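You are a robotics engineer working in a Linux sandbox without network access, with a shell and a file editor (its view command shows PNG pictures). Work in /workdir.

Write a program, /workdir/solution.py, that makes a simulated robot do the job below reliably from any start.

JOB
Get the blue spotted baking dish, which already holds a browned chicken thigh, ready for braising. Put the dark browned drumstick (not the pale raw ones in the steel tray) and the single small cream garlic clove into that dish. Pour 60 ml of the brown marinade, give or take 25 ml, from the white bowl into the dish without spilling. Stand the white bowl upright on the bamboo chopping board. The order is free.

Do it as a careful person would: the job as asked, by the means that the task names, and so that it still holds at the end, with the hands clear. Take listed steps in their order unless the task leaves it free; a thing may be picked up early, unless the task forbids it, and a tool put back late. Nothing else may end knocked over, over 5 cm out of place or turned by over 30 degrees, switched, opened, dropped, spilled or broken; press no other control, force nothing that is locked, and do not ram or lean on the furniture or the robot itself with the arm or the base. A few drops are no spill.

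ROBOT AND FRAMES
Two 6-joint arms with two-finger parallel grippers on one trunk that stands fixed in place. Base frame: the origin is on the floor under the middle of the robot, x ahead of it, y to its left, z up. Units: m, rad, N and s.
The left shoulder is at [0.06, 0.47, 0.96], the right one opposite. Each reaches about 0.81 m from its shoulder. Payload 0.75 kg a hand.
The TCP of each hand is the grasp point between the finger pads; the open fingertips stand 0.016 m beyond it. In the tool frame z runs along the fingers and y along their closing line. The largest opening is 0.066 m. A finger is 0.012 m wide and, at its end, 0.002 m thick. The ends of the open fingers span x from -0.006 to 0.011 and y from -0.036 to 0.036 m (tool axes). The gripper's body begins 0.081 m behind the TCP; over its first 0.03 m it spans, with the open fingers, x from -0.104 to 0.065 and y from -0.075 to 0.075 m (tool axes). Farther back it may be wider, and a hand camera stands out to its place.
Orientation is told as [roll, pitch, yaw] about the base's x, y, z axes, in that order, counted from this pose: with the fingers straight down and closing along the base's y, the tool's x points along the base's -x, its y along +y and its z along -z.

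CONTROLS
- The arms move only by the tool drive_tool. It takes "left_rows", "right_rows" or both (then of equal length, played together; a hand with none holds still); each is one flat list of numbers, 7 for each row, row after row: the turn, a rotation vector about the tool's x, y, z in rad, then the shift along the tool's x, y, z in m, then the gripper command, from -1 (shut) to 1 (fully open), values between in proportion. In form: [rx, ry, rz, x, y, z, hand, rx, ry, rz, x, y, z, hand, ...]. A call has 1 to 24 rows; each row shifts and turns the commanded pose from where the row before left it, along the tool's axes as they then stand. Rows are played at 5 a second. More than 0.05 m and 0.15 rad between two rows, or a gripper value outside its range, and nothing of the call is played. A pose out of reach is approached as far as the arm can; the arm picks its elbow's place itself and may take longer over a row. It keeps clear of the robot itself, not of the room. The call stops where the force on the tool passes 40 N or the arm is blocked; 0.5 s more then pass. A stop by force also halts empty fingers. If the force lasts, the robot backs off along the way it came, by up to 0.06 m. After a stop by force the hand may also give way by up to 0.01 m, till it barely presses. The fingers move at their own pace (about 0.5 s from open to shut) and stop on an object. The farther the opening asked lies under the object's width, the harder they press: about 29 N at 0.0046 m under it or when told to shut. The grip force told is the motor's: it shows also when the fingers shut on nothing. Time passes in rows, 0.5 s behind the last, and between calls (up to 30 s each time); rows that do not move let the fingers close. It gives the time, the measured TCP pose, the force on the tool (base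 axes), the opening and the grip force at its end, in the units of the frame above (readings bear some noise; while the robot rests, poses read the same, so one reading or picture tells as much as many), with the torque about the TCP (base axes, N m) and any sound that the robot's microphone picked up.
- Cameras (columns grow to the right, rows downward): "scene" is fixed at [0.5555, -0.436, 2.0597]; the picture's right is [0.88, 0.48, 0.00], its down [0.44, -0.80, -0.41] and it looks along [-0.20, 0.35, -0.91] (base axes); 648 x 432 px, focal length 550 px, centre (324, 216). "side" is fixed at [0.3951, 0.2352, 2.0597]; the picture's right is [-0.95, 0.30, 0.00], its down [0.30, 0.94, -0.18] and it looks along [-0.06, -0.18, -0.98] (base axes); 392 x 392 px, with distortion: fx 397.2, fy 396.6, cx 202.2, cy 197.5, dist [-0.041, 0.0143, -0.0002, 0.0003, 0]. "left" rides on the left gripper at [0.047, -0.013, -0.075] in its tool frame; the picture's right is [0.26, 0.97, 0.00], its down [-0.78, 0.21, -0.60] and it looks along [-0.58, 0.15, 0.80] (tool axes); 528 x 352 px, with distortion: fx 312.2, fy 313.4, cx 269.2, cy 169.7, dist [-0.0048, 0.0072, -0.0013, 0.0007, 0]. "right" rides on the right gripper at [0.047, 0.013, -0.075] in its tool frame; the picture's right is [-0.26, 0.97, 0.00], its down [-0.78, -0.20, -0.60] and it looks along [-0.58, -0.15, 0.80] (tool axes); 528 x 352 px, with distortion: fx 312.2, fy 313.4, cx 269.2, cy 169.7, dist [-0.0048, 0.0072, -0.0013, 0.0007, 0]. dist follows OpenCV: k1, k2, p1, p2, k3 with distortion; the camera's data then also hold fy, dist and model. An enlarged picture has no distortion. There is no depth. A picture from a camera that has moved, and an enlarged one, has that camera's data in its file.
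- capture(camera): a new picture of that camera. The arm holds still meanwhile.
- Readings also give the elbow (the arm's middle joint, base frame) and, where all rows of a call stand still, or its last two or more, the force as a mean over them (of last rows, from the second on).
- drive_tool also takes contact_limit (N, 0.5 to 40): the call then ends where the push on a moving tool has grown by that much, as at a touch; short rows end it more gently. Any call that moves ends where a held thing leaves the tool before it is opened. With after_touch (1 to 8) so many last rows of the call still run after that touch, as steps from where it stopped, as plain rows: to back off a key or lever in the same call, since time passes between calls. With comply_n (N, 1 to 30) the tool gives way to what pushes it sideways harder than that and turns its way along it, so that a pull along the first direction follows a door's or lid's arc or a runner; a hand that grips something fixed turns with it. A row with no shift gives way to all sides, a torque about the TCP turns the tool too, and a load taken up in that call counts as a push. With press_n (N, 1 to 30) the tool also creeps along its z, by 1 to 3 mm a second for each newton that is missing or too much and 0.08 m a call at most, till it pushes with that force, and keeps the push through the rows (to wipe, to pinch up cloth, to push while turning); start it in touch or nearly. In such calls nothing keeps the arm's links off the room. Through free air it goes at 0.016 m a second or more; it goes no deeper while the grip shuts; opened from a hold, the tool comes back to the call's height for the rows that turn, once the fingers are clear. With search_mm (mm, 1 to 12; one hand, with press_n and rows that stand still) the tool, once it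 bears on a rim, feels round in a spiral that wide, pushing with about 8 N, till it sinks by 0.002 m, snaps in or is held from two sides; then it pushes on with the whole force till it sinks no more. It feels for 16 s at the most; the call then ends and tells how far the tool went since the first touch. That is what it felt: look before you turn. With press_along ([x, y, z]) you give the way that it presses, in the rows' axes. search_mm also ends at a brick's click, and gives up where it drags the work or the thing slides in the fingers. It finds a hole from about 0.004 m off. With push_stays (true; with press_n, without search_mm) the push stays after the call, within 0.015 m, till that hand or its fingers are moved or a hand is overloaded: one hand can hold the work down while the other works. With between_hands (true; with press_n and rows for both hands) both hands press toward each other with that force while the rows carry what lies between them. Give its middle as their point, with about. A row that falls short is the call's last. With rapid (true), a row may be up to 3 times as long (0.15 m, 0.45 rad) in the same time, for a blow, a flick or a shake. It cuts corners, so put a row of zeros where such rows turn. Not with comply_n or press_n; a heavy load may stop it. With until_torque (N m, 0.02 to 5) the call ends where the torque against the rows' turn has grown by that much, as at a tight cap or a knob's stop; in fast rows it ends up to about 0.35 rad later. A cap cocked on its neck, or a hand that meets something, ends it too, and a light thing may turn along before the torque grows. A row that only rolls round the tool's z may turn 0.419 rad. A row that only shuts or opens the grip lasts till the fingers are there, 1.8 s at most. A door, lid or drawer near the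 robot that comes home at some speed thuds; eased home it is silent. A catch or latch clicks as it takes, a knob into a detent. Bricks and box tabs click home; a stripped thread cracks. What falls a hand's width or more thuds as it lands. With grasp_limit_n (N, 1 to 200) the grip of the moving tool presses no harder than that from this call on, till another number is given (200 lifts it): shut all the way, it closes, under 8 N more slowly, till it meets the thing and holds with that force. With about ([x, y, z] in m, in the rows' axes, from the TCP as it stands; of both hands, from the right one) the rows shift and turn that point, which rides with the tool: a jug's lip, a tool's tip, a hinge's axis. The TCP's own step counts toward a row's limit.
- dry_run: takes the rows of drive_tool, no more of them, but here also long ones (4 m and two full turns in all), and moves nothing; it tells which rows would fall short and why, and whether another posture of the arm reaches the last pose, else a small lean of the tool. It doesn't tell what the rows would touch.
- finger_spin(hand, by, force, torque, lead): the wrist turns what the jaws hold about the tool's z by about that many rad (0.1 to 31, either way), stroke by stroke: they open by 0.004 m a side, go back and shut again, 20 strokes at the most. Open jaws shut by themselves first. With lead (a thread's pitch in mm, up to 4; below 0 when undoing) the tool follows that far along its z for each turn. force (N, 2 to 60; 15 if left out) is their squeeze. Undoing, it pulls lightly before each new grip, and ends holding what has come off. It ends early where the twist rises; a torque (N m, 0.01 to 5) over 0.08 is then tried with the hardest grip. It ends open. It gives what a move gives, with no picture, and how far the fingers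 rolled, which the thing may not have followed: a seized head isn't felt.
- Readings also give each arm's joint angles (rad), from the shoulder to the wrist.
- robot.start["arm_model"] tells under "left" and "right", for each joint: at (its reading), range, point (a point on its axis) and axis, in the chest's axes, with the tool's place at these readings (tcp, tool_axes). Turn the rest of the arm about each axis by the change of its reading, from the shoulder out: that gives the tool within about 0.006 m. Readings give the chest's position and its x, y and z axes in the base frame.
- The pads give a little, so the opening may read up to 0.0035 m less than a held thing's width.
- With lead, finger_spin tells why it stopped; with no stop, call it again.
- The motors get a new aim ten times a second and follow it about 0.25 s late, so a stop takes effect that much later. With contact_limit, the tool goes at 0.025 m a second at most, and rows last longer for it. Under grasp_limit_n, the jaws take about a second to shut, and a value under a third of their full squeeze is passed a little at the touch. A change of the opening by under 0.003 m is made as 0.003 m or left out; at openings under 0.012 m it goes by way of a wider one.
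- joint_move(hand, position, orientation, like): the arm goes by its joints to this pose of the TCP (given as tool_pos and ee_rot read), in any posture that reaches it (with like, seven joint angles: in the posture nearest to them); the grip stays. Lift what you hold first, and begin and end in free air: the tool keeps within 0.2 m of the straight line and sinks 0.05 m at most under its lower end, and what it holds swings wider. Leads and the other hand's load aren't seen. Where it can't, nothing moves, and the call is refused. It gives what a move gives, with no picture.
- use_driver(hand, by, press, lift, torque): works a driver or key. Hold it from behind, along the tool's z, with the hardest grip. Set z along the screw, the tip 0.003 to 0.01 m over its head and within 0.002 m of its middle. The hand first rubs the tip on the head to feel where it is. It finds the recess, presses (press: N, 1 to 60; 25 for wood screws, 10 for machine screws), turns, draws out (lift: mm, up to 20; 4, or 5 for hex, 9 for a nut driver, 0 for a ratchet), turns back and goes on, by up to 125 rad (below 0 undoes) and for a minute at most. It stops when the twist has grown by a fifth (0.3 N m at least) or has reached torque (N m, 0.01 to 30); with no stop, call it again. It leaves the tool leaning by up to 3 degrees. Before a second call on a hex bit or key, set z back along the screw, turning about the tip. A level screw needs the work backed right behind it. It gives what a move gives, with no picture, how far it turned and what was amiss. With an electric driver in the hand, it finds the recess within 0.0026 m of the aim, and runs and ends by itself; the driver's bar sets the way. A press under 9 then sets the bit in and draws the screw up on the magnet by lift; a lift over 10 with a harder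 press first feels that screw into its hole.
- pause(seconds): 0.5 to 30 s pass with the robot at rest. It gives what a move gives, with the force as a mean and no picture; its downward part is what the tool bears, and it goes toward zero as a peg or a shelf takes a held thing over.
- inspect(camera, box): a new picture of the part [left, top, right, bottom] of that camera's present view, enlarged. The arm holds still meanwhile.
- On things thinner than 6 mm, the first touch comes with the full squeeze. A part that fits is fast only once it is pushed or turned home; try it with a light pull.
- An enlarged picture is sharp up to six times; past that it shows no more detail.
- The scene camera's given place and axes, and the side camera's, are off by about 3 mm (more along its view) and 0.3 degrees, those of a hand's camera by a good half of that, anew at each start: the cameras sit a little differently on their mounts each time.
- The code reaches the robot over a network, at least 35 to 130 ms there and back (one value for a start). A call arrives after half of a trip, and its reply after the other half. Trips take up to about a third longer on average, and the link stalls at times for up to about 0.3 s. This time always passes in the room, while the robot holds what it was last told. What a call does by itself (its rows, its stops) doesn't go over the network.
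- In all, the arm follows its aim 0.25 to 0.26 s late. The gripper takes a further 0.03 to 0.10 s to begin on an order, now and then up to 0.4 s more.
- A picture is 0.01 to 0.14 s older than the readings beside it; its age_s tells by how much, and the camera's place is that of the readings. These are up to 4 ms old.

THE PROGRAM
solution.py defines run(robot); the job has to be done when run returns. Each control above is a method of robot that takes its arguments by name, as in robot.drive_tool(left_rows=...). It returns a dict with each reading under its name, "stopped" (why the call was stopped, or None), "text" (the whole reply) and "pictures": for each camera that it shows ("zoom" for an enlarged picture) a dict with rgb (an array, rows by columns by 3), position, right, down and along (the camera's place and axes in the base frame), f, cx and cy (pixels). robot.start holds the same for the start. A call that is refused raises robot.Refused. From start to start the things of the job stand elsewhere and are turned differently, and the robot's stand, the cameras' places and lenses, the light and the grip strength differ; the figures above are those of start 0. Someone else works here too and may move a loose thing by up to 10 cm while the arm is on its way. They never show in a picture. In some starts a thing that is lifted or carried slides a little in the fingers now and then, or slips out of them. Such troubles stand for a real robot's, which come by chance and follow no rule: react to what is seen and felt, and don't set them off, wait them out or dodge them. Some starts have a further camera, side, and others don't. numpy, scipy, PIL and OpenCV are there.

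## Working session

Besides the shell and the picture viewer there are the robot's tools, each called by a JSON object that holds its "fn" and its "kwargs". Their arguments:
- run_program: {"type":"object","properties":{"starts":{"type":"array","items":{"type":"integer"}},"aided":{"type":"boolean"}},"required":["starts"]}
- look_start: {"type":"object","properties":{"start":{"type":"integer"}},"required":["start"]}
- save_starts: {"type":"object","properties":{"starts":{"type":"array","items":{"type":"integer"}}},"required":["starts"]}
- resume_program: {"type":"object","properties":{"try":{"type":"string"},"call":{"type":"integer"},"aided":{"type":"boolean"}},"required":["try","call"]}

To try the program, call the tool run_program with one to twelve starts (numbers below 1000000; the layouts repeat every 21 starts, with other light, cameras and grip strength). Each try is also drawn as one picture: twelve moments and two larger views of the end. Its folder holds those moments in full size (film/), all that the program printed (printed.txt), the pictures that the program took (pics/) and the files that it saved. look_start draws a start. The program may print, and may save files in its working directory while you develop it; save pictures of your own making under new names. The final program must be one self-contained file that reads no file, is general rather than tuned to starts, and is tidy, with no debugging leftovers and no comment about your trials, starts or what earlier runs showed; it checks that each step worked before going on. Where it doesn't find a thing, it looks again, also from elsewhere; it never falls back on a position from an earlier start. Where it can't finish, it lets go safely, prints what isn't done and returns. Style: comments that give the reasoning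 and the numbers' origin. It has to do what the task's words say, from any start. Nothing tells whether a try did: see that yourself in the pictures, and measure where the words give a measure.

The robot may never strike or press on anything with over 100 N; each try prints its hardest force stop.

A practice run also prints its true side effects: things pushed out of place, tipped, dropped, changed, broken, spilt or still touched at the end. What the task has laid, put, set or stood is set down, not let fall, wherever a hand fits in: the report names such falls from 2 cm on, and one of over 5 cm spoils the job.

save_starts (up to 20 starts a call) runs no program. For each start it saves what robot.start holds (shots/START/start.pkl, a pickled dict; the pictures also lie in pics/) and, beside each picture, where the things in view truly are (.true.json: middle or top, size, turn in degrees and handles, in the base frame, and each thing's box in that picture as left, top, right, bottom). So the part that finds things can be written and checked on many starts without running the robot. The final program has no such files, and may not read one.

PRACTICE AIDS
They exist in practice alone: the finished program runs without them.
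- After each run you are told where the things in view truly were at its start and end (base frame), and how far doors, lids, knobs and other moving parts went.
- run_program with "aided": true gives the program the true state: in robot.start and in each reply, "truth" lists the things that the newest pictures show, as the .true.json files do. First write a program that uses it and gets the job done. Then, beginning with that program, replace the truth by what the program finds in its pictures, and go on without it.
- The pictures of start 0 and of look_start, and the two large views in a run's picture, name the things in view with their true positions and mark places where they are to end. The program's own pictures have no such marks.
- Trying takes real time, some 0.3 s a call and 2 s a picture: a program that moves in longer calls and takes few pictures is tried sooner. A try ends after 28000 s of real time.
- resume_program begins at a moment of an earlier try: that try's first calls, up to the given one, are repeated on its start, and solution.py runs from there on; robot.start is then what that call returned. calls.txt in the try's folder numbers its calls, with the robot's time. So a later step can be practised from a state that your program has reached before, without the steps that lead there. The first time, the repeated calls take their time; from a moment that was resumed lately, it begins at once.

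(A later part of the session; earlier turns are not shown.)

```bash
cd /workdir/dev; cat build.sh; cat ed.py; cat parts/1_head.py
```

```text
#!/bin/bash
cd /workdir/dev/parts
cat 1_head.py 2_vision.py 3_arm.py 4_job.py 5_bowl.py > /workdir/dev/clean.py
if [ "$1" = final ]; then cp /workdir/dev/clean.py /workdir/solution.py; else cat /workdir/dev/clean.py dev_tail.py > /workdir/solution.py; fi
python3 -m py_compile /workdir/solution.py && wc -l /workdir/dev/clean.py
def sub(fn,a,b):
    fn='/workdir/dev/parts/'+fn; s=open(fn).read(); assert s.count(a)==1,(fn,a,s.count(a)); open(fn,'w').write(s.replace(a,b))
def between(fn,a,b,new):
    fn='/workdir/dev/parts/'+fn; s=open(fn).read(); i=s.index(a); j=s.index(b,i) if b else len(s); open(fn,'w').write(s[:i]+new+s[j:])
"""Gets the baking dish ready for braising.

The right hand sets the drumstick and the garlic clove down in the dish. The
left hand pinches the bowl's rim, pours, and stands the bowl on the board.
While one hand works, the camera of the other one watches it.

The hands truly lie some degrees off their readings. The rims of the dish and
the bowl are level circles of known size and height, so each sight of one
tells where the camera really is; joint offsets are fitted to all these sights.

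Lengths are in m, angles in rad, volumes in ml. A pose is a 4 x 4 matrix.
"""
from collections import namedtuple

import cv2
import numpy as np
from scipy import ndimage
from scipy.optimize import least_squares
from scipy.spatial.transform import Rotation

# Sizes of the things and heights over the floor, as measured on them.
COUNTER_Z = 0.900
BOARD_Z = 0.918
BOARD_HALF = np.array([0.230, 0.186])
DISH_FLOOR_Z = 0.925
DISH_INSIDE = 0.106                  # radius halfway up the wall
DISH_HANDLES = 0.142                 # radius that the handles reach
MEAT_TOP_Z = 0.968                   # top of a piece of chicken in the dish
BOWL_HEIGHT = 0.068
BOWL_FOOT = 0.034                    # radius
BOWL_OUTSIDE = 0.0745                # the bowl is part of a hollow sphere
BOWL_INSIDE = 0.0703
BOWL_CENTRE = 0.0035                 # the sphere's centre over the rim
BOWL_BOTTOM = 0.0644                 # the flat inner bottom under that centre

# A rim is a ring of that radius with a rounded edge; rim_z is its crest at rest.
Vessel = namedtuple("Vessel", "name radius edge rim_z")
DISH = Vessel("dish", 0.1175, 0.004, 0.959)
BOWL = Vessel("bowl", 0.0727, 0.0017, COUNTER_Z + BOWL_HEIGHT)

# half_height: of the middle over the support; area: seen from above, in m^2;
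# widths: what the gripper can read when it holds the thing across.
Food = namedtuple("Food", "name half_height area widths")
DRUMSTICK = Food("drumstick", 0.022, 48e-4, (0.025, 0.060))
GARLIC = Food("garlic clove", 0.0065, 3.6e-4, (0.005, 0.022))

POUR_ML = 60.0
POUR_TOLERANCE = 25.0

# The gripper, from its data sheet: corners of its body, then the fingertips.
FULL_OPENING = 0.066
FINGERTIP = 0.016
HAND = np.array([[x, y, z] for x in (-0.104, 0.065) for y in (-0.075, 0.075)
                 for z in (-0.081, -0.130)]
                + [[0.0, y, FINGERTIP] for y in (-0.036, 0.036)])
# Boxes and a jug beside the board reach 1.03; a joint move may sink by 0.05.
TRAVEL_Z = 1.085

UP = np.array([0.0, 0.0, 1.0])
FINGERS_DOWN = np.diag([-1.0, 1.0, -1.0])


class Trouble(Exception):
    """A step did not work out."""


# ---------------------------------------------------------------- geometry

def unit(v):
    return np.asarray(v, float) / np.linalg.norm(v, axis=-1, keepdims=True)


def turn(vector):
    return cv2.Rodrigues(np.asarray(vector, float))[0]


def turn_vector(rotation):
    return Rotation.from_matrix(rotation).as_rotvec()


def about_y(angle):
    return turn([0, angle, 0])


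def about_z(angle):
    return turn([0, 0, angle])


def angle_between(a, b):
    return np.arctan2(np.linalg.norm(np.cross(a, b)), np.dot(a, b))


def align(a, b):
    """The smallest rotation that takes direction a to direction b."""
    axis = np.cross(a, b)
    return turn(axis / (np.linalg.norm(axis) + 1e-12) * angle_between(a, b))


def heading(azimuth, elevation=0.0):
    return about_z(azimuth) @ [np.cos(elevation), 0, np.sin(elevation)]


def azimuth_of(v):
    return np.arctan2(v[1], v[0])


def at_height(point, z):
    return np.array([point[0], point[1], z])


def apart(a, b):
    """Horizontal distance; a may be an array of points."""
    return np.linalg.norm(np.asarray(a)[..., :2] - np.asarray(b)[:2], axis=-1)


def circle(normal=UP, count=72):
    """Unit vectors all round a normal."""
    a = np.arange(count) * 2 * np.pi / count
    return np.stack([np.cos(a), np.sin(a), 0 * a], -1) @ align(UP, normal).T


def pose_of(rotation, position):
    pose = np.eye(4)
    pose[:3, :3], pose[:3, 3] = rotation, position
    return pose


def apply(pose, points):
    return np.asarray(points) @ pose[:3, :3].T + pose[:3, 3]


def shifted(pose, by):
    return pose_of(pose[:3, :3], pose[:3, 3] + by)


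def turned(pose, rotation, pivot):
    return pose_of(rotation, pivot - rotation @ pivot) @ pose


def step_between(a, b):
    """Turn and shift from pose a to pose b, along a's axes."""
    step = np.linalg.inv(a) @ b
    return turn_vector(step[:3, :3]), step[:3, 3]


# ---------------------------------------------------------------- pictures

def camera_pose(data):
    u, _, v = np.linalg.svd(np.array([data["right"], data["down"], data["along"]]).T)
    return pose_of(u @ v, data["position"])


def sample(image, pixels):
    """The image at a 2-d array of pixel positions; NaN outside it."""
    pixels = np.nan_to_num(pixels, nan=-9).astype(np.float32)
    return cv2.remap(image, pixels[..., 0], pixels[..., 1], cv2.INTER_LINEAR,
                     borderValue=(np.nan,) * 4)


class Picture:
    """A picture and its camera. A hand camera's pose follows the arm's fitted offsets."""

    def __init__(self, data, arm=None):
        self.rgb = cv2.GaussianBlur(np.asarray(data["rgb"], np.float32), (0, 0), 0.8)
        self.focal = np.array([data["f"], data.get("fy", data["f"])])
        self.centre = np.array([data["cx"], data["cy"]])
        self.distortion = data.get("dist", [0] * 5)
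        self.told = camera_pose(data)
        self.arm = arm
        if arm:
            self.angles = arm.posture_for(self.told @ np.linalg.inv(arm.mount))

    @property
    def pose(self):
        if not self.arm:
            return self.told
        return self.arm.pose_at(self.angles + self.arm.offsets) @ self.arm.mount

    @property
    def eye(self):
        return self.pose[:3, 3]

    def project(self, points):
        """Pixels of base-frame points; NaN for those far outside the field of view."""
        local = apply(np.linalg.inv(self.pose), points)
        depth = np.where(local[..., 2] > 0.5 * np.linalg.norm(local, axis=-1), local[..., 2], np.nan)
        x, y = local[..., 0] / depth, local[..., 1] / depth
        k1, k2, p1, p2, k3 = self.distortion
        r2 = x * x + y * y
        gain = 1 + r2 * (k1 + r2 * (k2 + r2 * k3))
        bent = [x * gain + 2 * p1 * x * y + p2 * (r2 + 2 * x * x),
                y * gain + 2 * p2 * x * y + p1 * (r2 + 2 * y * y)]
        return np.stack(bent, -1) * self.focal + self.centre


class TopView:
    """A picture redrawn as a map of the level plane through centre.

    Colours are logarithms of channel ratios, which shade and exposure leave alone:
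    red = log(R/G) is 0.22 on the board, 0.45 on browned meat and -0.07 on the dish;
    warm = log(G/B) is 0.22 on the board, 0.3 on garlic and -0.08 on the dish.
    """

    def __init__(self, picture, centre, half, cell):
        ticks = np.arange(-round(half / cell), round(half / cell) + 1) * cell
        self.cell = cell
        self.points = centre + np.stack(np.meshgrid(ticks, ticks, [0.0], indexing="ij"), -1)[:, :, 0]
        log = np.log(sample(picture.rgb, picture.project(self.points)) + 4)
        self.light = log[..., 1]
        self.red = log[..., 0] - log[..., 1]
        self.warm = log[..., 1] - log[..., 2]
        # The robot's own fingers are dark and colourless.
        self.seen = (self.light > 4.2) | (self.red > 0.12)
        self.wood = (self.red > 0.12) & (self.red < 0.33) & (self.warm > 0.11) & (self.light > 4.2)

    def disc(self, outer, inner=-1.0):
        ticks = np.arange(-round(outer / self.cell), round(outer / self.cell) + 1) * self.cell
        radius = np.hypot(*np.meshgrid(ticks, ticks))
        return ((radius <= outer + self.cell / 4) & (radius > inner)).astype(np.uint8)

    def mean(self, values, outer, inner=-1.0):
        """Mean over a disc or ring round each cell; what isn't seen counts as 0."""
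        kernel = self.disc(outer, inner).astype(np.float32)
        values = np.where(self.seen, values, 0).astype(np.float32)
        return cv2.filter2D(values, -1, kernel / kernel.sum(), borderType=cv2.BORDER_CONSTANT)

    def tidy(self, mask, thinnest, gaps):
        """The mask without thin lines, narrow gaps and holes."""
        mask = cv2.morphologyEx(mask.astype(np.uint8), cv2.MORPH_OPEN, self.disc(thinnest / 2))
        return ndimage.binary_fill_holes(cv2.morphologyEx(mask, cv2.MORPH_CLOSE, self.disc(gaps / 2)))

    def lookup(self, values, points):
        """A map's values at base-frame points."""
        index = (points[..., :2] - self.points[0, 0, :2]) / self.cell
        return ndimage.map_coordinates(values, np.moveaxis(index, -1, 0), order=1, mode="nearest")
```

```bash
cd /workdir/dev; cat parts/2_vision.py
```

```text
# ---------------------------------------------------------------- dish, bowl and board

def rim_guesses(picture, vessel, centre, half, count=3):
    """The likeliest places of a vessel's rim within half of centre."""
    view = TopView(picture, centre, half + 0.1, 0.005)
    if vessel is DISH:
        # Bluish inside the rim, and less so all round it.
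        blue = np.clip(-(view.red + view.warm), -0.2, 0.12)
        inside = view.mean(blue, 0.12, 0.085)
        score = np.minimum(inside - view.mean(blue, 0.155, 0.125), 3 * inside + 0.05)
    else:
        # A light, colourless ring, with brown some 0.04 m further down.
        lower = TopView(picture, centre - 0.04 * UP, half + 0.1, 0.005)
        white = (np.abs(view.red) < 0.12) & (view.light > 4.3)
        brown = (lower.red > 0.1) & (lower.light < 4.7)
        score = lower.mean(brown, 0.055) * view.mean(white, 0.085, 0.065) ** 3
    guesses = []
    for _ in range(count):
        guesses.append(view.points[np.unravel_index(score.argmax(), score.shape)])
        score[apart(view.points, guesses[-1]) < 0.04] = -1
    return guesses


def rim_outline(vessel, eye, centre, normal):
    """Points of a vessel's outline, and at each the way from its white to the darker side."""
    radial = circle(normal, 120)
    core = centre + vessel.radius * radial - vessel.edge * normal
    sight = unit(core - eye)
    outward = unit(np.cross(np.cross(normal, radial), sight)) * np.sign(sight @ normal)[:, None]
    if vessel is DISH:
        return core + vessel.edge * outward, outward
    # The bowl's near rim blends into its outer wall, so there the inner edge
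    # is taken, and the sphere's own outline below it.
    outward[(sight * (radial - 0.08 * normal)).sum(1) < 0] *= -1
    middle = centre + BOWL_CENTRE * normal
    sine = BOWL_OUTSIDE / np.linalg.norm(middle - eye)
    grazing = circle(unit(middle - eye), 120) * np.sqrt(1 - sine ** 2) - unit(middle - eye) * sine
    wall = middle + BOWL_OUTSIDE * grazing
    below = (centre - wall) @ normal
    shown = (below > 0.003) & (below < 0.04)
    return (np.vstack([core + vessel.edge * outward, wall[shown]]),
            np.vstack([outward, grazing[shown]]))


def edge_offsets(image, pixels, across, reach):
    """Where the image darkens most along each pixel's direction, and by how much."""
    steps = np.arange(-reach - 1, reach + 1.01, 0.5)
    profile = sample(image, pixels[:, None] + steps[:, None] * across[:, None])
    drop = np.nan_to_num(profile[:, :-4] - profile[:, 4:])
    # An edge counts only if its lighter side can be the white of the vessel.
    drop[profile[:, :-4] < np.percentile(np.nan_to_num(profile), 90) - 0.9] = 0
    steps = steps[2:-2]
    merit = np.sqrt(np.maximum(drop, 0)) * np.exp(-0.5 * (steps / reach) ** 2)
    best = np.clip(merit.argmax(1), 1, len(steps) - 2)
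    before, peak, after = (drop[np.arange(len(drop)), best + k] for k in (-1, 0, 1))
    between = np.clip((before - after) / (2 * (before - 2 * peak + after) - 1e-9), -1, 1)
    return steps[best] + 0.5 * between, peak


Rim = namedtuple("Rim", "centre normal quality")


def fit_rim(picture, vessel, centre, normal=UP):
    """Pulls a rim's pose onto the picture's edges; quality is the share of outline that fits."""
    whiteness = np.log(picture.rgb.min(-1) + 25)
    guessed = normal
    # The guess holds weakly: 0.03 m and 0.1 rad.
    prior = np.diag(np.array([0.03] * 3 + [0.1] * 2) ** -2.0)
    for reach in (0.014, 0.010, 0.007, 0.004, 0.0025, 0.0015, 0.0015):
        points, outward = rim_outline(vessel, picture.eye, centre, normal)
        pixels = picture.project(points)
        across = picture.project(points + 1e-3 * outward) - pixels
        if not np.isfinite(across).all():
            return Rim(centre, normal, 0.0)
        scale = np.median(np.linalg.norm(across, axis=1)) * 1e3
        across, reach = unit(across), max(3.0, reach * scale)
        offsets, contrast = edge_offsets(whiteness, pixels, across, reach)
        axes = align(UP, normal).T[:2]
        moves = list(np.eye(3)) + [np.cross(axis, points - centre) for axis in axes]
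        jacobian = np.stack([((picture.project(points + 1e-5 * move) - pixels) * across).sum(1) / 1e-5
                             for move in moves], -1)
        drift = np.r_[0, 0, 0, axes @ np.cross(guessed, normal)]
        noise, change = max(0.5, reach / 6), np.zeros(5)
        for lenience in np.maximum(1, 3 - 0.4 * np.arange(12)):
            misfit = (jacobian @ change - offsets) / (noise * lenience)
            weight = np.clip(contrast / 0.08, 0, 1) / (2 * noise * (1 + misfit ** 2)) ** 2
            change = np.linalg.solve(jacobian.T @ (jacobian * weight[:, None]) + prior,
                                     jacobian.T @ (weight * offsets) - prior @ drift)
        centre, normal = centre + change[:3], turn(change[3:] @ axes) @ normal
    fits = (np.abs(jacobian @ change - offsets) < max(1.0, 0.0006 * scale)) & (contrast > 0.03)
    return Rim(centre, normal, fits.mean())


def find_rim(picture, vessel, centre, normal=UP, half=0.15):
    """The vessel's rim at or within half of centre, or None.

    A true rim in full view fits along 0.75 of its outline or more, a chance one along 0.4.
    """
    def merit(rim):
        likely = abs(rim.centre[2] - centre[2]) < 0.05 and angle_between(rim.normal, normal) < 0.6
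        return rim.quality * likely

    best = fit_rim(picture, vessel, centre, normal)
    if merit(best) < 0.6:
        others = [fit_rim(picture, vessel, guess, normal)
                  for guess in rim_guesses(picture, vessel, centre, half)]
        best = max([best] + others, key=merit)
    # A fit may have caught another edge on one side; a nudge sets it free.
    for shift, tilt in np.random.default_rng(0).normal(size=(30, 2, 3)):
        if merit(best) > 0.75 or merit(best) == 0:
            break
        nudged = fit_rim(picture, vessel, best.centre + 0.012 * shift, turn(0.12 * tilt) @ best.normal)
        best = max(best, nudged, key=merit)
    # Where it is expected, a rim may be half hidden.
    return best if merit(best) > (0.52 if np.linalg.norm(best.centre - centre) < 0.04 else 0.7) else None


def is_the_one(picture, vessel, rim):
    """Pots and lids are round too; but the bowl holds marinade, and the dish stands on wood."""
    if vessel is BOWL:
        return measure_volume(picture, rim) is not None
    view = TopView(picture, rim.centre, 0.16, 0.004)
    return view.wood[view.disc(0.16, 0.125) > 0].mean() > 0.15


def fit_board(pictures, dish):
    """The board's pose (x along its length), and those of its corners that no picture shows.

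    It is the rectangle of the board's size with most wood inside its outline and least outside.
    """
    views = [TopView(picture, at_height(dish, BOARD_Z), 0.45, 0.003) for picture in pictures]
    view = views[0]
    votes = sum(np.where(v.wood, 1.0, -1.0) * (v.seen & (v.red < 0.33)) for v in views)
    votes = np.clip(votes, -1, 1) * (apart(view.points, dish) > DISH_HANDLES)
    along = np.linspace(-1, 1, 31)[:, None]
    border = np.vstack([np.hstack([along, 0 * along + side])[:, ::order]
                        for side in (-1, 1) for order in (1, -1)])

    def best_of(middle, yaws, shifts, band):
        smooth = ndimage.gaussian_filter(votes, band / 2 / view.cell)
        middles = middle + np.stack(np.meshgrid(shifts, shifts), -1).reshape(-1, 1, 2)
        options = []
        for yaw in yaws:
            inside, outside = (view.lookup(smooth, middles + (border * (BOARD_HALF + grow))
                                           @ about_z(yaw)[:2, :2].T).mean(1) for grow in (-band, band))
            score = inside - outside
            options.append((score.max(), yaw, middles[score.argmax(), 0]))
        return max(options, key=lambda option: option[0])

    _, yaw, middle = best_of(dish[:2], np.arange(0, np.pi, 0.08), np.arange(-0.14, 0.141, 0.014), 0.02)
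    score, yaw, middle = best_of(middle, yaw + np.arange(-0.06, 0.061, 0.01),
                                 np.arange(-0.02, 0.021, 0.002), 0.006)
    # An outline seen all round would score 2.
    if score < 0.3:
        raise Trouble("the board's outline is not to be seen")
    board = pose_of(about_z(yaw), at_height(middle, BOARD_Z))
    corners = apply(board, [np.r_[BOARD_HALF * [x, y], 0] for x in (-1, 1) for y in (-1, 1)])
    seen = ndimage.uniform_filter(np.any([v.seen for v in views], 0) * 1.0, 20)
    return board, corners[view.lookup(seen, corners) < 0.5]


def board_margin(board, points):
    """How far points lie inside the board's short edges and inside its long edges."""
    return BOARD_HALF - np.abs(apply(np.linalg.inv(board), points)[..., :2])


# ---------------------------------------------------------------- food

# grasp: where the TCP takes it; axis: its length, level; outline: points of its edge;
# vivid: its colour alone tells it from the other things in the kitchen.
Piece = namedtuple("Piece", "grasp axis outline vivid")


def food_colour(view, food):
    """How much a top view has of the food's colour, and the least that counts.

    Browned meat is redder than the board by 0.22 on the whole (raw meat by 0.16).
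    Garlic is yellower by 0.2 than the board, the counter and the dish alike.
    """
    if food is DRUMSTICK:
        return view.red - (np.median(view.red[view.wood]) if view.wood.sum() > 200 else 0.21), 0.1
    yellow = view.warm - view.red
    usual = np.median(yellow[view.seen]) if view.seen.any() else 0.0
    return np.where((view.warm > 0.08) & (view.light > 4.2), yellow - usual, 0), 0.085


def drumstick_grasp(points, axis, thickness):
    """Where to hold a drumstick, and the direction of the meat there, away from the bone.

    Far from its centre of mass it swings round between the pads; but that centre lies on the
    taper, where they would squeeze it out. The taper ends 0.01 m further on.
    """
    centre = np.average(points, 0, np.sqrt(thickness))
    axis = axis * np.sign((centre - points.mean(0)) @ axis)
    across = np.cross(UP, axis)
    along, aside = (points - centre) @ axis - 0.01, (points - centre) @ across
    near = np.abs(along) < 0.015
    slope, beside = np.polyfit(along[near], aside[near], 1)
    return centre + 0.01 * axis + beside * across, unit(axis + slope * across)


def find_pieces(picture, food, centre, half):
    """All blobs of a food's colour and size round centre, at centre's height."""
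    view = TopView(picture, centre, half, 0.001 if half < 0.2 else 0.0015)
    colour, least = food_colour(view, food)
    labels, count = ndimage.label(view.tidy(colour > least, 0.006, food.half_height / 2))
    areas = np.bincount(labels.ravel()) * view.cell ** 2
    # A slanted look smears a lump out over the plane.
    smear = 1 / max(0.4, unit(picture.eye - centre)[2])
    pieces = []
    for label in range(1, count + 1):
        if not 0.45 * food.area < areas[label] < 1.7 * food.area * smear:
            continue
        blob = labels == label
        points = view.points[blob]
        middle = points.mean(0)
        axis = np.r_[np.linalg.eigh(np.cov(points[:, :2].T))[1][:, 1], 0]
        if food is DRUMSTICK:
            middle, axis = drumstick_grasp(points, axis, ndimage.distance_transform_edt(blob)[blob])
        edge = view.points[blob & ~ndimage.binary_erosion(blob)]
        vivid = np.nanmedian(colour[blob]) > 1.85 * least and np.nanmedian(view.warm[blob]) > 0.17
        pieces.append(Piece(middle, axis, edge[::max(1, len(edge) // 60)], vivid))
    return pieces


def room_in_dish(picture, dish):
    """A top view of the dish, and each cell's distance to the wall or the nearest meat."""
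    view = TopView(picture, at_height(dish, (DISH_FLOOR_Z + MEAT_TOP_Z) / 2), 0.2, 0.002)
    inside = apart(view.points, dish) < DISH_INSIDE
    free = inside & ~view.tidy(inside & (view.red > 0.15), 0.005, 0.010)
    return view, (ndimage.distance_transform_edt(free) - ndimage.distance_transform_edt(~free)) * view.cell


# ---------------------------------------------------------------- marinade

def held_volume(depth, tilt):
    """What the bowl holds up to a level that lies depth under its sphere's centre."""
    def cap(below):
        height = max(BOWL_INSIDE - below, 0.0)
        return np.pi * height ** 2 * (BOWL_INSIDE - height / 3) * 1e6

    # The flat bottom takes a small cap away, as far as the liquid covers it.
    wet, flat = np.arccos(np.minimum(np.array([depth, BOWL_BOTTOM]) / BOWL_INSIDE, 1))
    return max(cap(depth) - cap(BOWL_BOTTOM) * np.clip(0.5 + (wet - tilt) / (2 * flat), 0, 1), 0.0)


def lip_depth(tilt):
    """How far the lip's crest lies under the sphere's centre."""
    return BOWL.radius * np.sin(tilt) + (BOWL_CENTRE + BOWL.edge) * np.cos(tilt) - BOWL.edge


def brimming_tilt(volume):
    """The tilt at which that volume stands level with the lip."""
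    tilts = np.arange(0, 1.25, 0.005)
    return tilts[np.argmin([abs(held_volume(lip_depth(tilt), tilt) - volume) for tilt in tilts])]


def measure_volume(picture, rim):
    """The marinade's volume, from where its edge lies on the inner wall; None if that is unclear."""
    # The wall at each depth under the sphere's centre, all round: the sphere or its flat bottom.
    depths = np.arange(0.020, 0.0685, 0.00025)
    around = circle(count=90)
    to_bottom = (BOWL_BOTTOM - depths * rim.normal[2]) / np.maximum(-around @ rim.normal, 1e-6)[:, None]
    radii = np.clip(to_bottom, 0, np.sqrt(BOWL_INSIDE ** 2 - depths ** 2))
    wall = rim.centre + BOWL_CENTRE * rim.normal + radii[..., None] * around[:, None] - depths[:, None] * UP
    # It is seen only through the opening.
    sight = wall - picture.eye
    reach = ((rim.centre - picture.eye) @ rim.normal) / (sight @ rim.normal)
    through = np.linalg.norm(picture.eye + sight * reach[..., None] - rim.centre, axis=-1)
    shown = (reach < 1) & (through < BOWL_INSIDE - 0.003)
    if not shown.any():
        return None
    colours = sample(picture.rgb, picture.project(wall))
    colours[~shown] = np.nan
    colours /= np.percentile(np.nan_to_num(colours[shown]), 92, axis=0) + 1
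    green = colours[..., 1]
    brown = (colours[..., 0] > 1.1 * green) & (green < 0.5)
    # Stains lie above the edge too: the edge is where pale above best parts from brown below.
    parting = (np.cumsum(green > 0.5, 1) + np.cumsum(brown[:, ::-1], 1)[:, ::-1]).argmax(1)
    drop = np.nan_to_num(green[:, :-8] - green[:, 8:]) * brown[:, 8:]
    drop *= np.abs(np.arange(4, len(depths) - 4) - parting[:, None]) < 10
    clear = drop.max(1) > 0.15
    if clear.sum() < 20:
        return None
    weight = np.maximum(drop - 0.5 * drop.max(1, keepdims=True), 0)[clear]
    edge = (weight * depths[4:-4]).sum(1) / weight.sum(1)
    # The camera's small errors show as a slope of the level, of about 1 mm across the bowl.
    level = least_squares(lambda x: np.r_[x[0] + around[clear, :2] @ x[1:] - edge, x[1:]] * 1e3,
                          [np.median(edge), 0, 0], loss="cauchy", x_scale=1e-3).x[0]
    return held_volume(level, angle_between(rim.normal, UP))
```

```bash
cd /workdir/dev; cat parts/3_arm.py
```

```text
# ---------------------------------------------------------------- arms

class Arm:
    """One arm. Poses are true ones; the offsets turn them into what the motors read.

    A posture holds six angles: waist, tilt of the upper arm, bend of the elbow,
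    roll of the forearm, pitch of the wrist and spin of the hand.
    """

    JOINTS = [0, 1, 3, 4, 5, 6]          # the third reading belongs to no joint

    def __init__(self, robot, side):
        self.robot, self.side = robot, side
        model = robot.start["arm_model"][side]
        chest = np.array(robot.start["chest position"])
        self.shoulder, elbow, wrist = np.array(model["point"])[[1, 3, 5]] + chest
        tool = pose_of(np.array(model["tool_axes"]).T, np.array(model["tcp"]) + chest)
        self.lengths = np.linalg.norm(np.diff([self.shoulder, elbow, wrist, tool[:3, 3]], axis=0), axis=1)
        # Match the model's readings to the posture's angles, in sign and in zero.
        posture = self.posture_for(tool)
        waist = about_z(posture[0])
        forearm = waist @ about_y(posture[1] + posture[2])
        axes = [UP, waist[:, 1], waist[:, 1], forearm[:, 2], (forearm @ about_z(posture[3]))[:, 1], tool[:3, 2]]
        self.signs = np.sign((np.array(model["axis"])[self.JOINTS] * axes).sum(1))
        self.zeros = np.array(model["at"])[self.JOINTS] - self.signs * posture
        ranges = np.array(model["range"])[self.JOINTS]
        self.limits = np.sort((ranges - self.zeros[:, None]) * self.signs[:, None], 1)

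        self.offsets = np.zeros(6)
        # Reading minus command after a joint has moved up, and down: friction and sag.
        self.lags = np.array([[-0.003, 0.005, -0.004, -0.005, -0.005, -0.005],
                              [0.003, 0.035, 0.015, 0.005, 0.005, 0.005]])
        self.command = 1.0
        self.take(robot.start)
        self.aim = self.angles
        self.camera = robot.start["pictures"][side]
        self.mount = np.linalg.inv(self.pose) @ camera_pose(self.camera)
        self.home = self.pose

    # -- kinematics

    def joints_at(self, posture):
        """Elbow, wrist and the tool's pose."""
        upper = about_z(posture[0]) @ about_y(posture[1])
        fore = upper @ about_y(posture[2])
        hand = fore @ about_z(posture[3]) @ about_y(posture[4]) @ about_z(posture[5])
        elbow, wrist, tcp = self.shoulder + np.cumsum(
            [axes[:, 2] * length for axes, length in zip((upper, fore, hand), self.lengths)], 0)
        return elbow, wrist, pose_of(hand, tcp)

    def pose_at(self, posture):
        return self.joints_at(posture)[2]

    def posture_for(self, pose):
        """The elbow-up posture for a pose; out of reach, the elbow comes out straight."""
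        upper, fore, hand = self.lengths
        wrist = pose[:3, 3] - pose[:3, 2] * hand - self.shoulder
        bend = np.arccos(np.clip((wrist @ wrist - upper ** 2 - fore ** 2) / (2 * upper * fore), -1, 1))
        waist = azimuth_of(wrist)
        tilt = (np.arctan2(np.hypot(*wrist[:2]), wrist[2])
                - np.arctan2(fore * np.sin(bend), upper + fore * np.cos(bend)))
        rest = (about_z(waist) @ about_y(tilt + bend)).T @ pose[:3, :3]
        return np.array([waist, tilt, bend, azimuth_of(rest[:, 2]),
                         np.arccos(np.clip(rest[2, 2], -1, 1)), np.arctan2(rest[2, 1], -rest[2, 0])])

    def ease(self, pose):
        """By how many rad a pose is within what the arm does well; below 0 it isn't.

        With a nearly straight elbow the reckoned force runs up to the stop, and with
        a nearly straight wrist the forearm whirls round.
        """
        posture = self.posture_for(pose)
        to_limits = np.minimum(posture - self.limits[:, 0], self.limits[:, 1] - posture).min()
        return min(to_limits - 0.12, posture[2] - 0.85, posture[4] - 0.35, 2.3 - abs(posture[3]))

    def body(self, pose):
        """Points on the forearm and the hand."""
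        elbow, wrist, _ = self.joints_at(self.posture_for(pose))
        return np.vstack([np.linspace(elbow, wrist, 5), np.linspace(wrist, pose[:3, 3], 4), apply(pose, HAND)])

    # -- readings

    def take(self, reply):
        told = Rotation.from_euler("xyz", reply[self.side + "_ee_rot"]).as_matrix() @ FINGERS_DOWN
        self.angles = self.posture_for(pose_of(told, reply[self.side + "_tool_pos"]))
        self.width = reply[self.side + "_width"]

    @property
    def pose(self):
        return self.pose_at(self.angles + self.offsets)

    def learn_lags(self, ways):
        for lags, moved in zip(self.lags, (ways > 0, ways < 0)):
            lags[moved] = (self.angles - self.aim)[moved]

    # -- motion

    def swing(self, pose):
        """A joint move through free air, after rising clear of everything."""
        self.rise()
        start, aim = self.angles, self.posture_for(pose) - self.offsets
        ways = np.sign(aim - start) * (np.abs(aim - start) > 0.1)
        aim -= np.choose((ways < 0) * 1, self.lags)
        told = self.pose_at(aim)
        reply = self.robot.joint_move(
            hand=self.side, position=told[:3, 3].tolist(),
            orientation=Rotation.from_matrix(told[:3, :3] @ FINGERS_DOWN).as_euler("xyz").tolist(),
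            like=np.insert(self.signs * aim + self.zeros, 2, 0).tolist())
        self.take(reply)
        self.aim = aim
        self.check(reply)
        self.learn_lags(ways)

    def rise(self):
        """Straight up to travelling height, drawing in if the reach calls for it."""
        short = TRAVEL_Z - apply(self.pose, HAND)[:, 2].min()
        if short > 0.015:
            inward = -heading(self.angles[0])
            options = [shifted(self.pose, short * UP + back * inward) for back in np.arange(0, 0.11, 0.02)]
            self.glide(next((pose for pose in options if self.ease(pose) > -0.1), options[0]))

    def check(self, reply):
        if reply["stopped"]:
            # After a stop the robot commands the pose that it measures.
            self.aim = self.angles
            raise Trouble(f"the {self.side} arm was stopped: {reply['stopped']}")

    def play(self, aims):
        """Drives through commanded postures, one row each, or more where a row would be too long."""
        rows, last = [], self.pose_at(self.aim)
        for aim in aims:
            rotation, shift = step_between(last, self.pose_at(aim))
            parts = int(max(np.linalg.norm(shift) / 0.045, np.linalg.norm(rotation) / 0.14)) + 1
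            for between in np.linspace(self.aim, aim, parts + 1)[1:]:
                pose = self.pose_at(between)
                rows.append(np.r_[np.concatenate(step_between(last, pose)), self.command])
                last = pose
            self.aim = aim
        for first in range(0, len(rows), 24):
            reply = self.robot.drive_tool(**{self.side + "_rows": np.ravel(rows[first:first + 24]).tolist()})
            self.take(reply)
            self.check(reply)

    def follow(self, poses, free=True):
        """Moves through poses, leading each joint by the lag that it has in that direction.

        The lags are learnt anew from each move in free air.
        """
        wanted = [self.posture_for(pose) - self.offsets for pose in poses]
        if np.abs(np.diff([self.angles] + wanted, axis=0)).max() > 0.6 or min(w[2] for w in wanted) < 0.55:
            raise Trouble(f"the {self.side} arm can't follow that way")
        lag, farthest, ways, aims = self.angles - self.aim, self.angles, np.zeros(6), []
        for row, posture in enumerate(wanted):
            ahead = wanted[min(row + 2, len(wanted) - 1)]
            moves = np.abs(ahead - farthest) > 0.002
            ways = np.where(moves, np.sign(ahead - farthest), ways)
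            farthest = np.where(moves, ahead, farthest)
            lag = np.where(ways == 0, lag, np.choose((ways < 0) * 1, self.lags))
            aims.append(posture - lag)
        self.play(aims)
        if free:
            self.learn_lags(ways)

    def glide(self, pose, speed=0.1, rate=0.4, pivot=np.zeros(3), free=True):
        """Takes the tool point pivot along a straight line, with a soft start and end."""
        start = self.pose
        rotation = turn_vector(pose[:3, :3] @ start[:3, :3].T)
        first, last = apply(start, pivot), apply(pose, pivot)
        seconds = max(np.linalg.norm(last - first) / speed, np.linalg.norm(rotation) / rate)
        # Five rows a second; 22 leave room for split rows in a single call.
        t = np.linspace(0, 1, int(np.clip(5 * seconds + 1, 2, 22)) + 1)[1:]
        self.follow([shifted(turned(start, turn(rotation * s), first), (last - first) * s)
                     for s in t * t * (3 - 2 * t)], free)

    def reach(self, pose, within=0.0015, **pace):
        """Glides to a pose in free air, and corrects what friction has left."""
        for _ in range(4):
            self.glide(pose, **pace)
            rotation, shift = step_between(self.pose, pose)
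            if np.linalg.norm(shift) < within and np.linalg.norm(rotation) < 8 * within:
                return

    def grip(self, opening):
        """Opens or shuts the fingers; three rows cover their delay and their travel."""
        self.command = float(np.clip(2 * opening / FULL_OPENING - 1, -1, 1))
        self.play([self.aim] * 3)

    def wait(self, seconds):
        self.take(self.robot.pause(seconds=seconds))

    # -- the hand camera

    def view_pose(self, target, eye, roll):
        """The pose that shows target from eye in the gap between the open fingers."""
        gap = unit([-0.077 if self.side == "left" else 0.077, 0.12, 1])
        sight = unit(target - eye)
        rotation = turn(sight * roll) @ align(FINGERS_DOWN @ self.mount[:3, :3] @ gap, sight) @ FINGERS_DOWN
        return pose_of(rotation, eye - rotation @ self.mount[:3, 3])

    def picture(self, target=None, half=None):
        """A new picture; enlarged to half m round target, if that is given and in view."""
        if target is not None:
            camera = Picture(self.camera, self)
            camera.angles = self.angles
            middle = camera.project(target)
            radius = half * camera.focal[0] / np.linalg.norm(target - camera.eye)
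            size = camera.rgb.shape[1::-1]
            if np.all((middle > 20) & (middle < np.array(size) - 20)):
                box = np.r_[np.maximum(middle - radius, 0), np.minimum(middle + radius, size)]
                reply = self.robot.inspect(camera=self.side, box=box.astype(int).tolist())
                return Picture(reply["pictures"]["zoom"], self)
        return Picture(self.robot.capture(camera=self.side)["pictures"][self.side], self)
```

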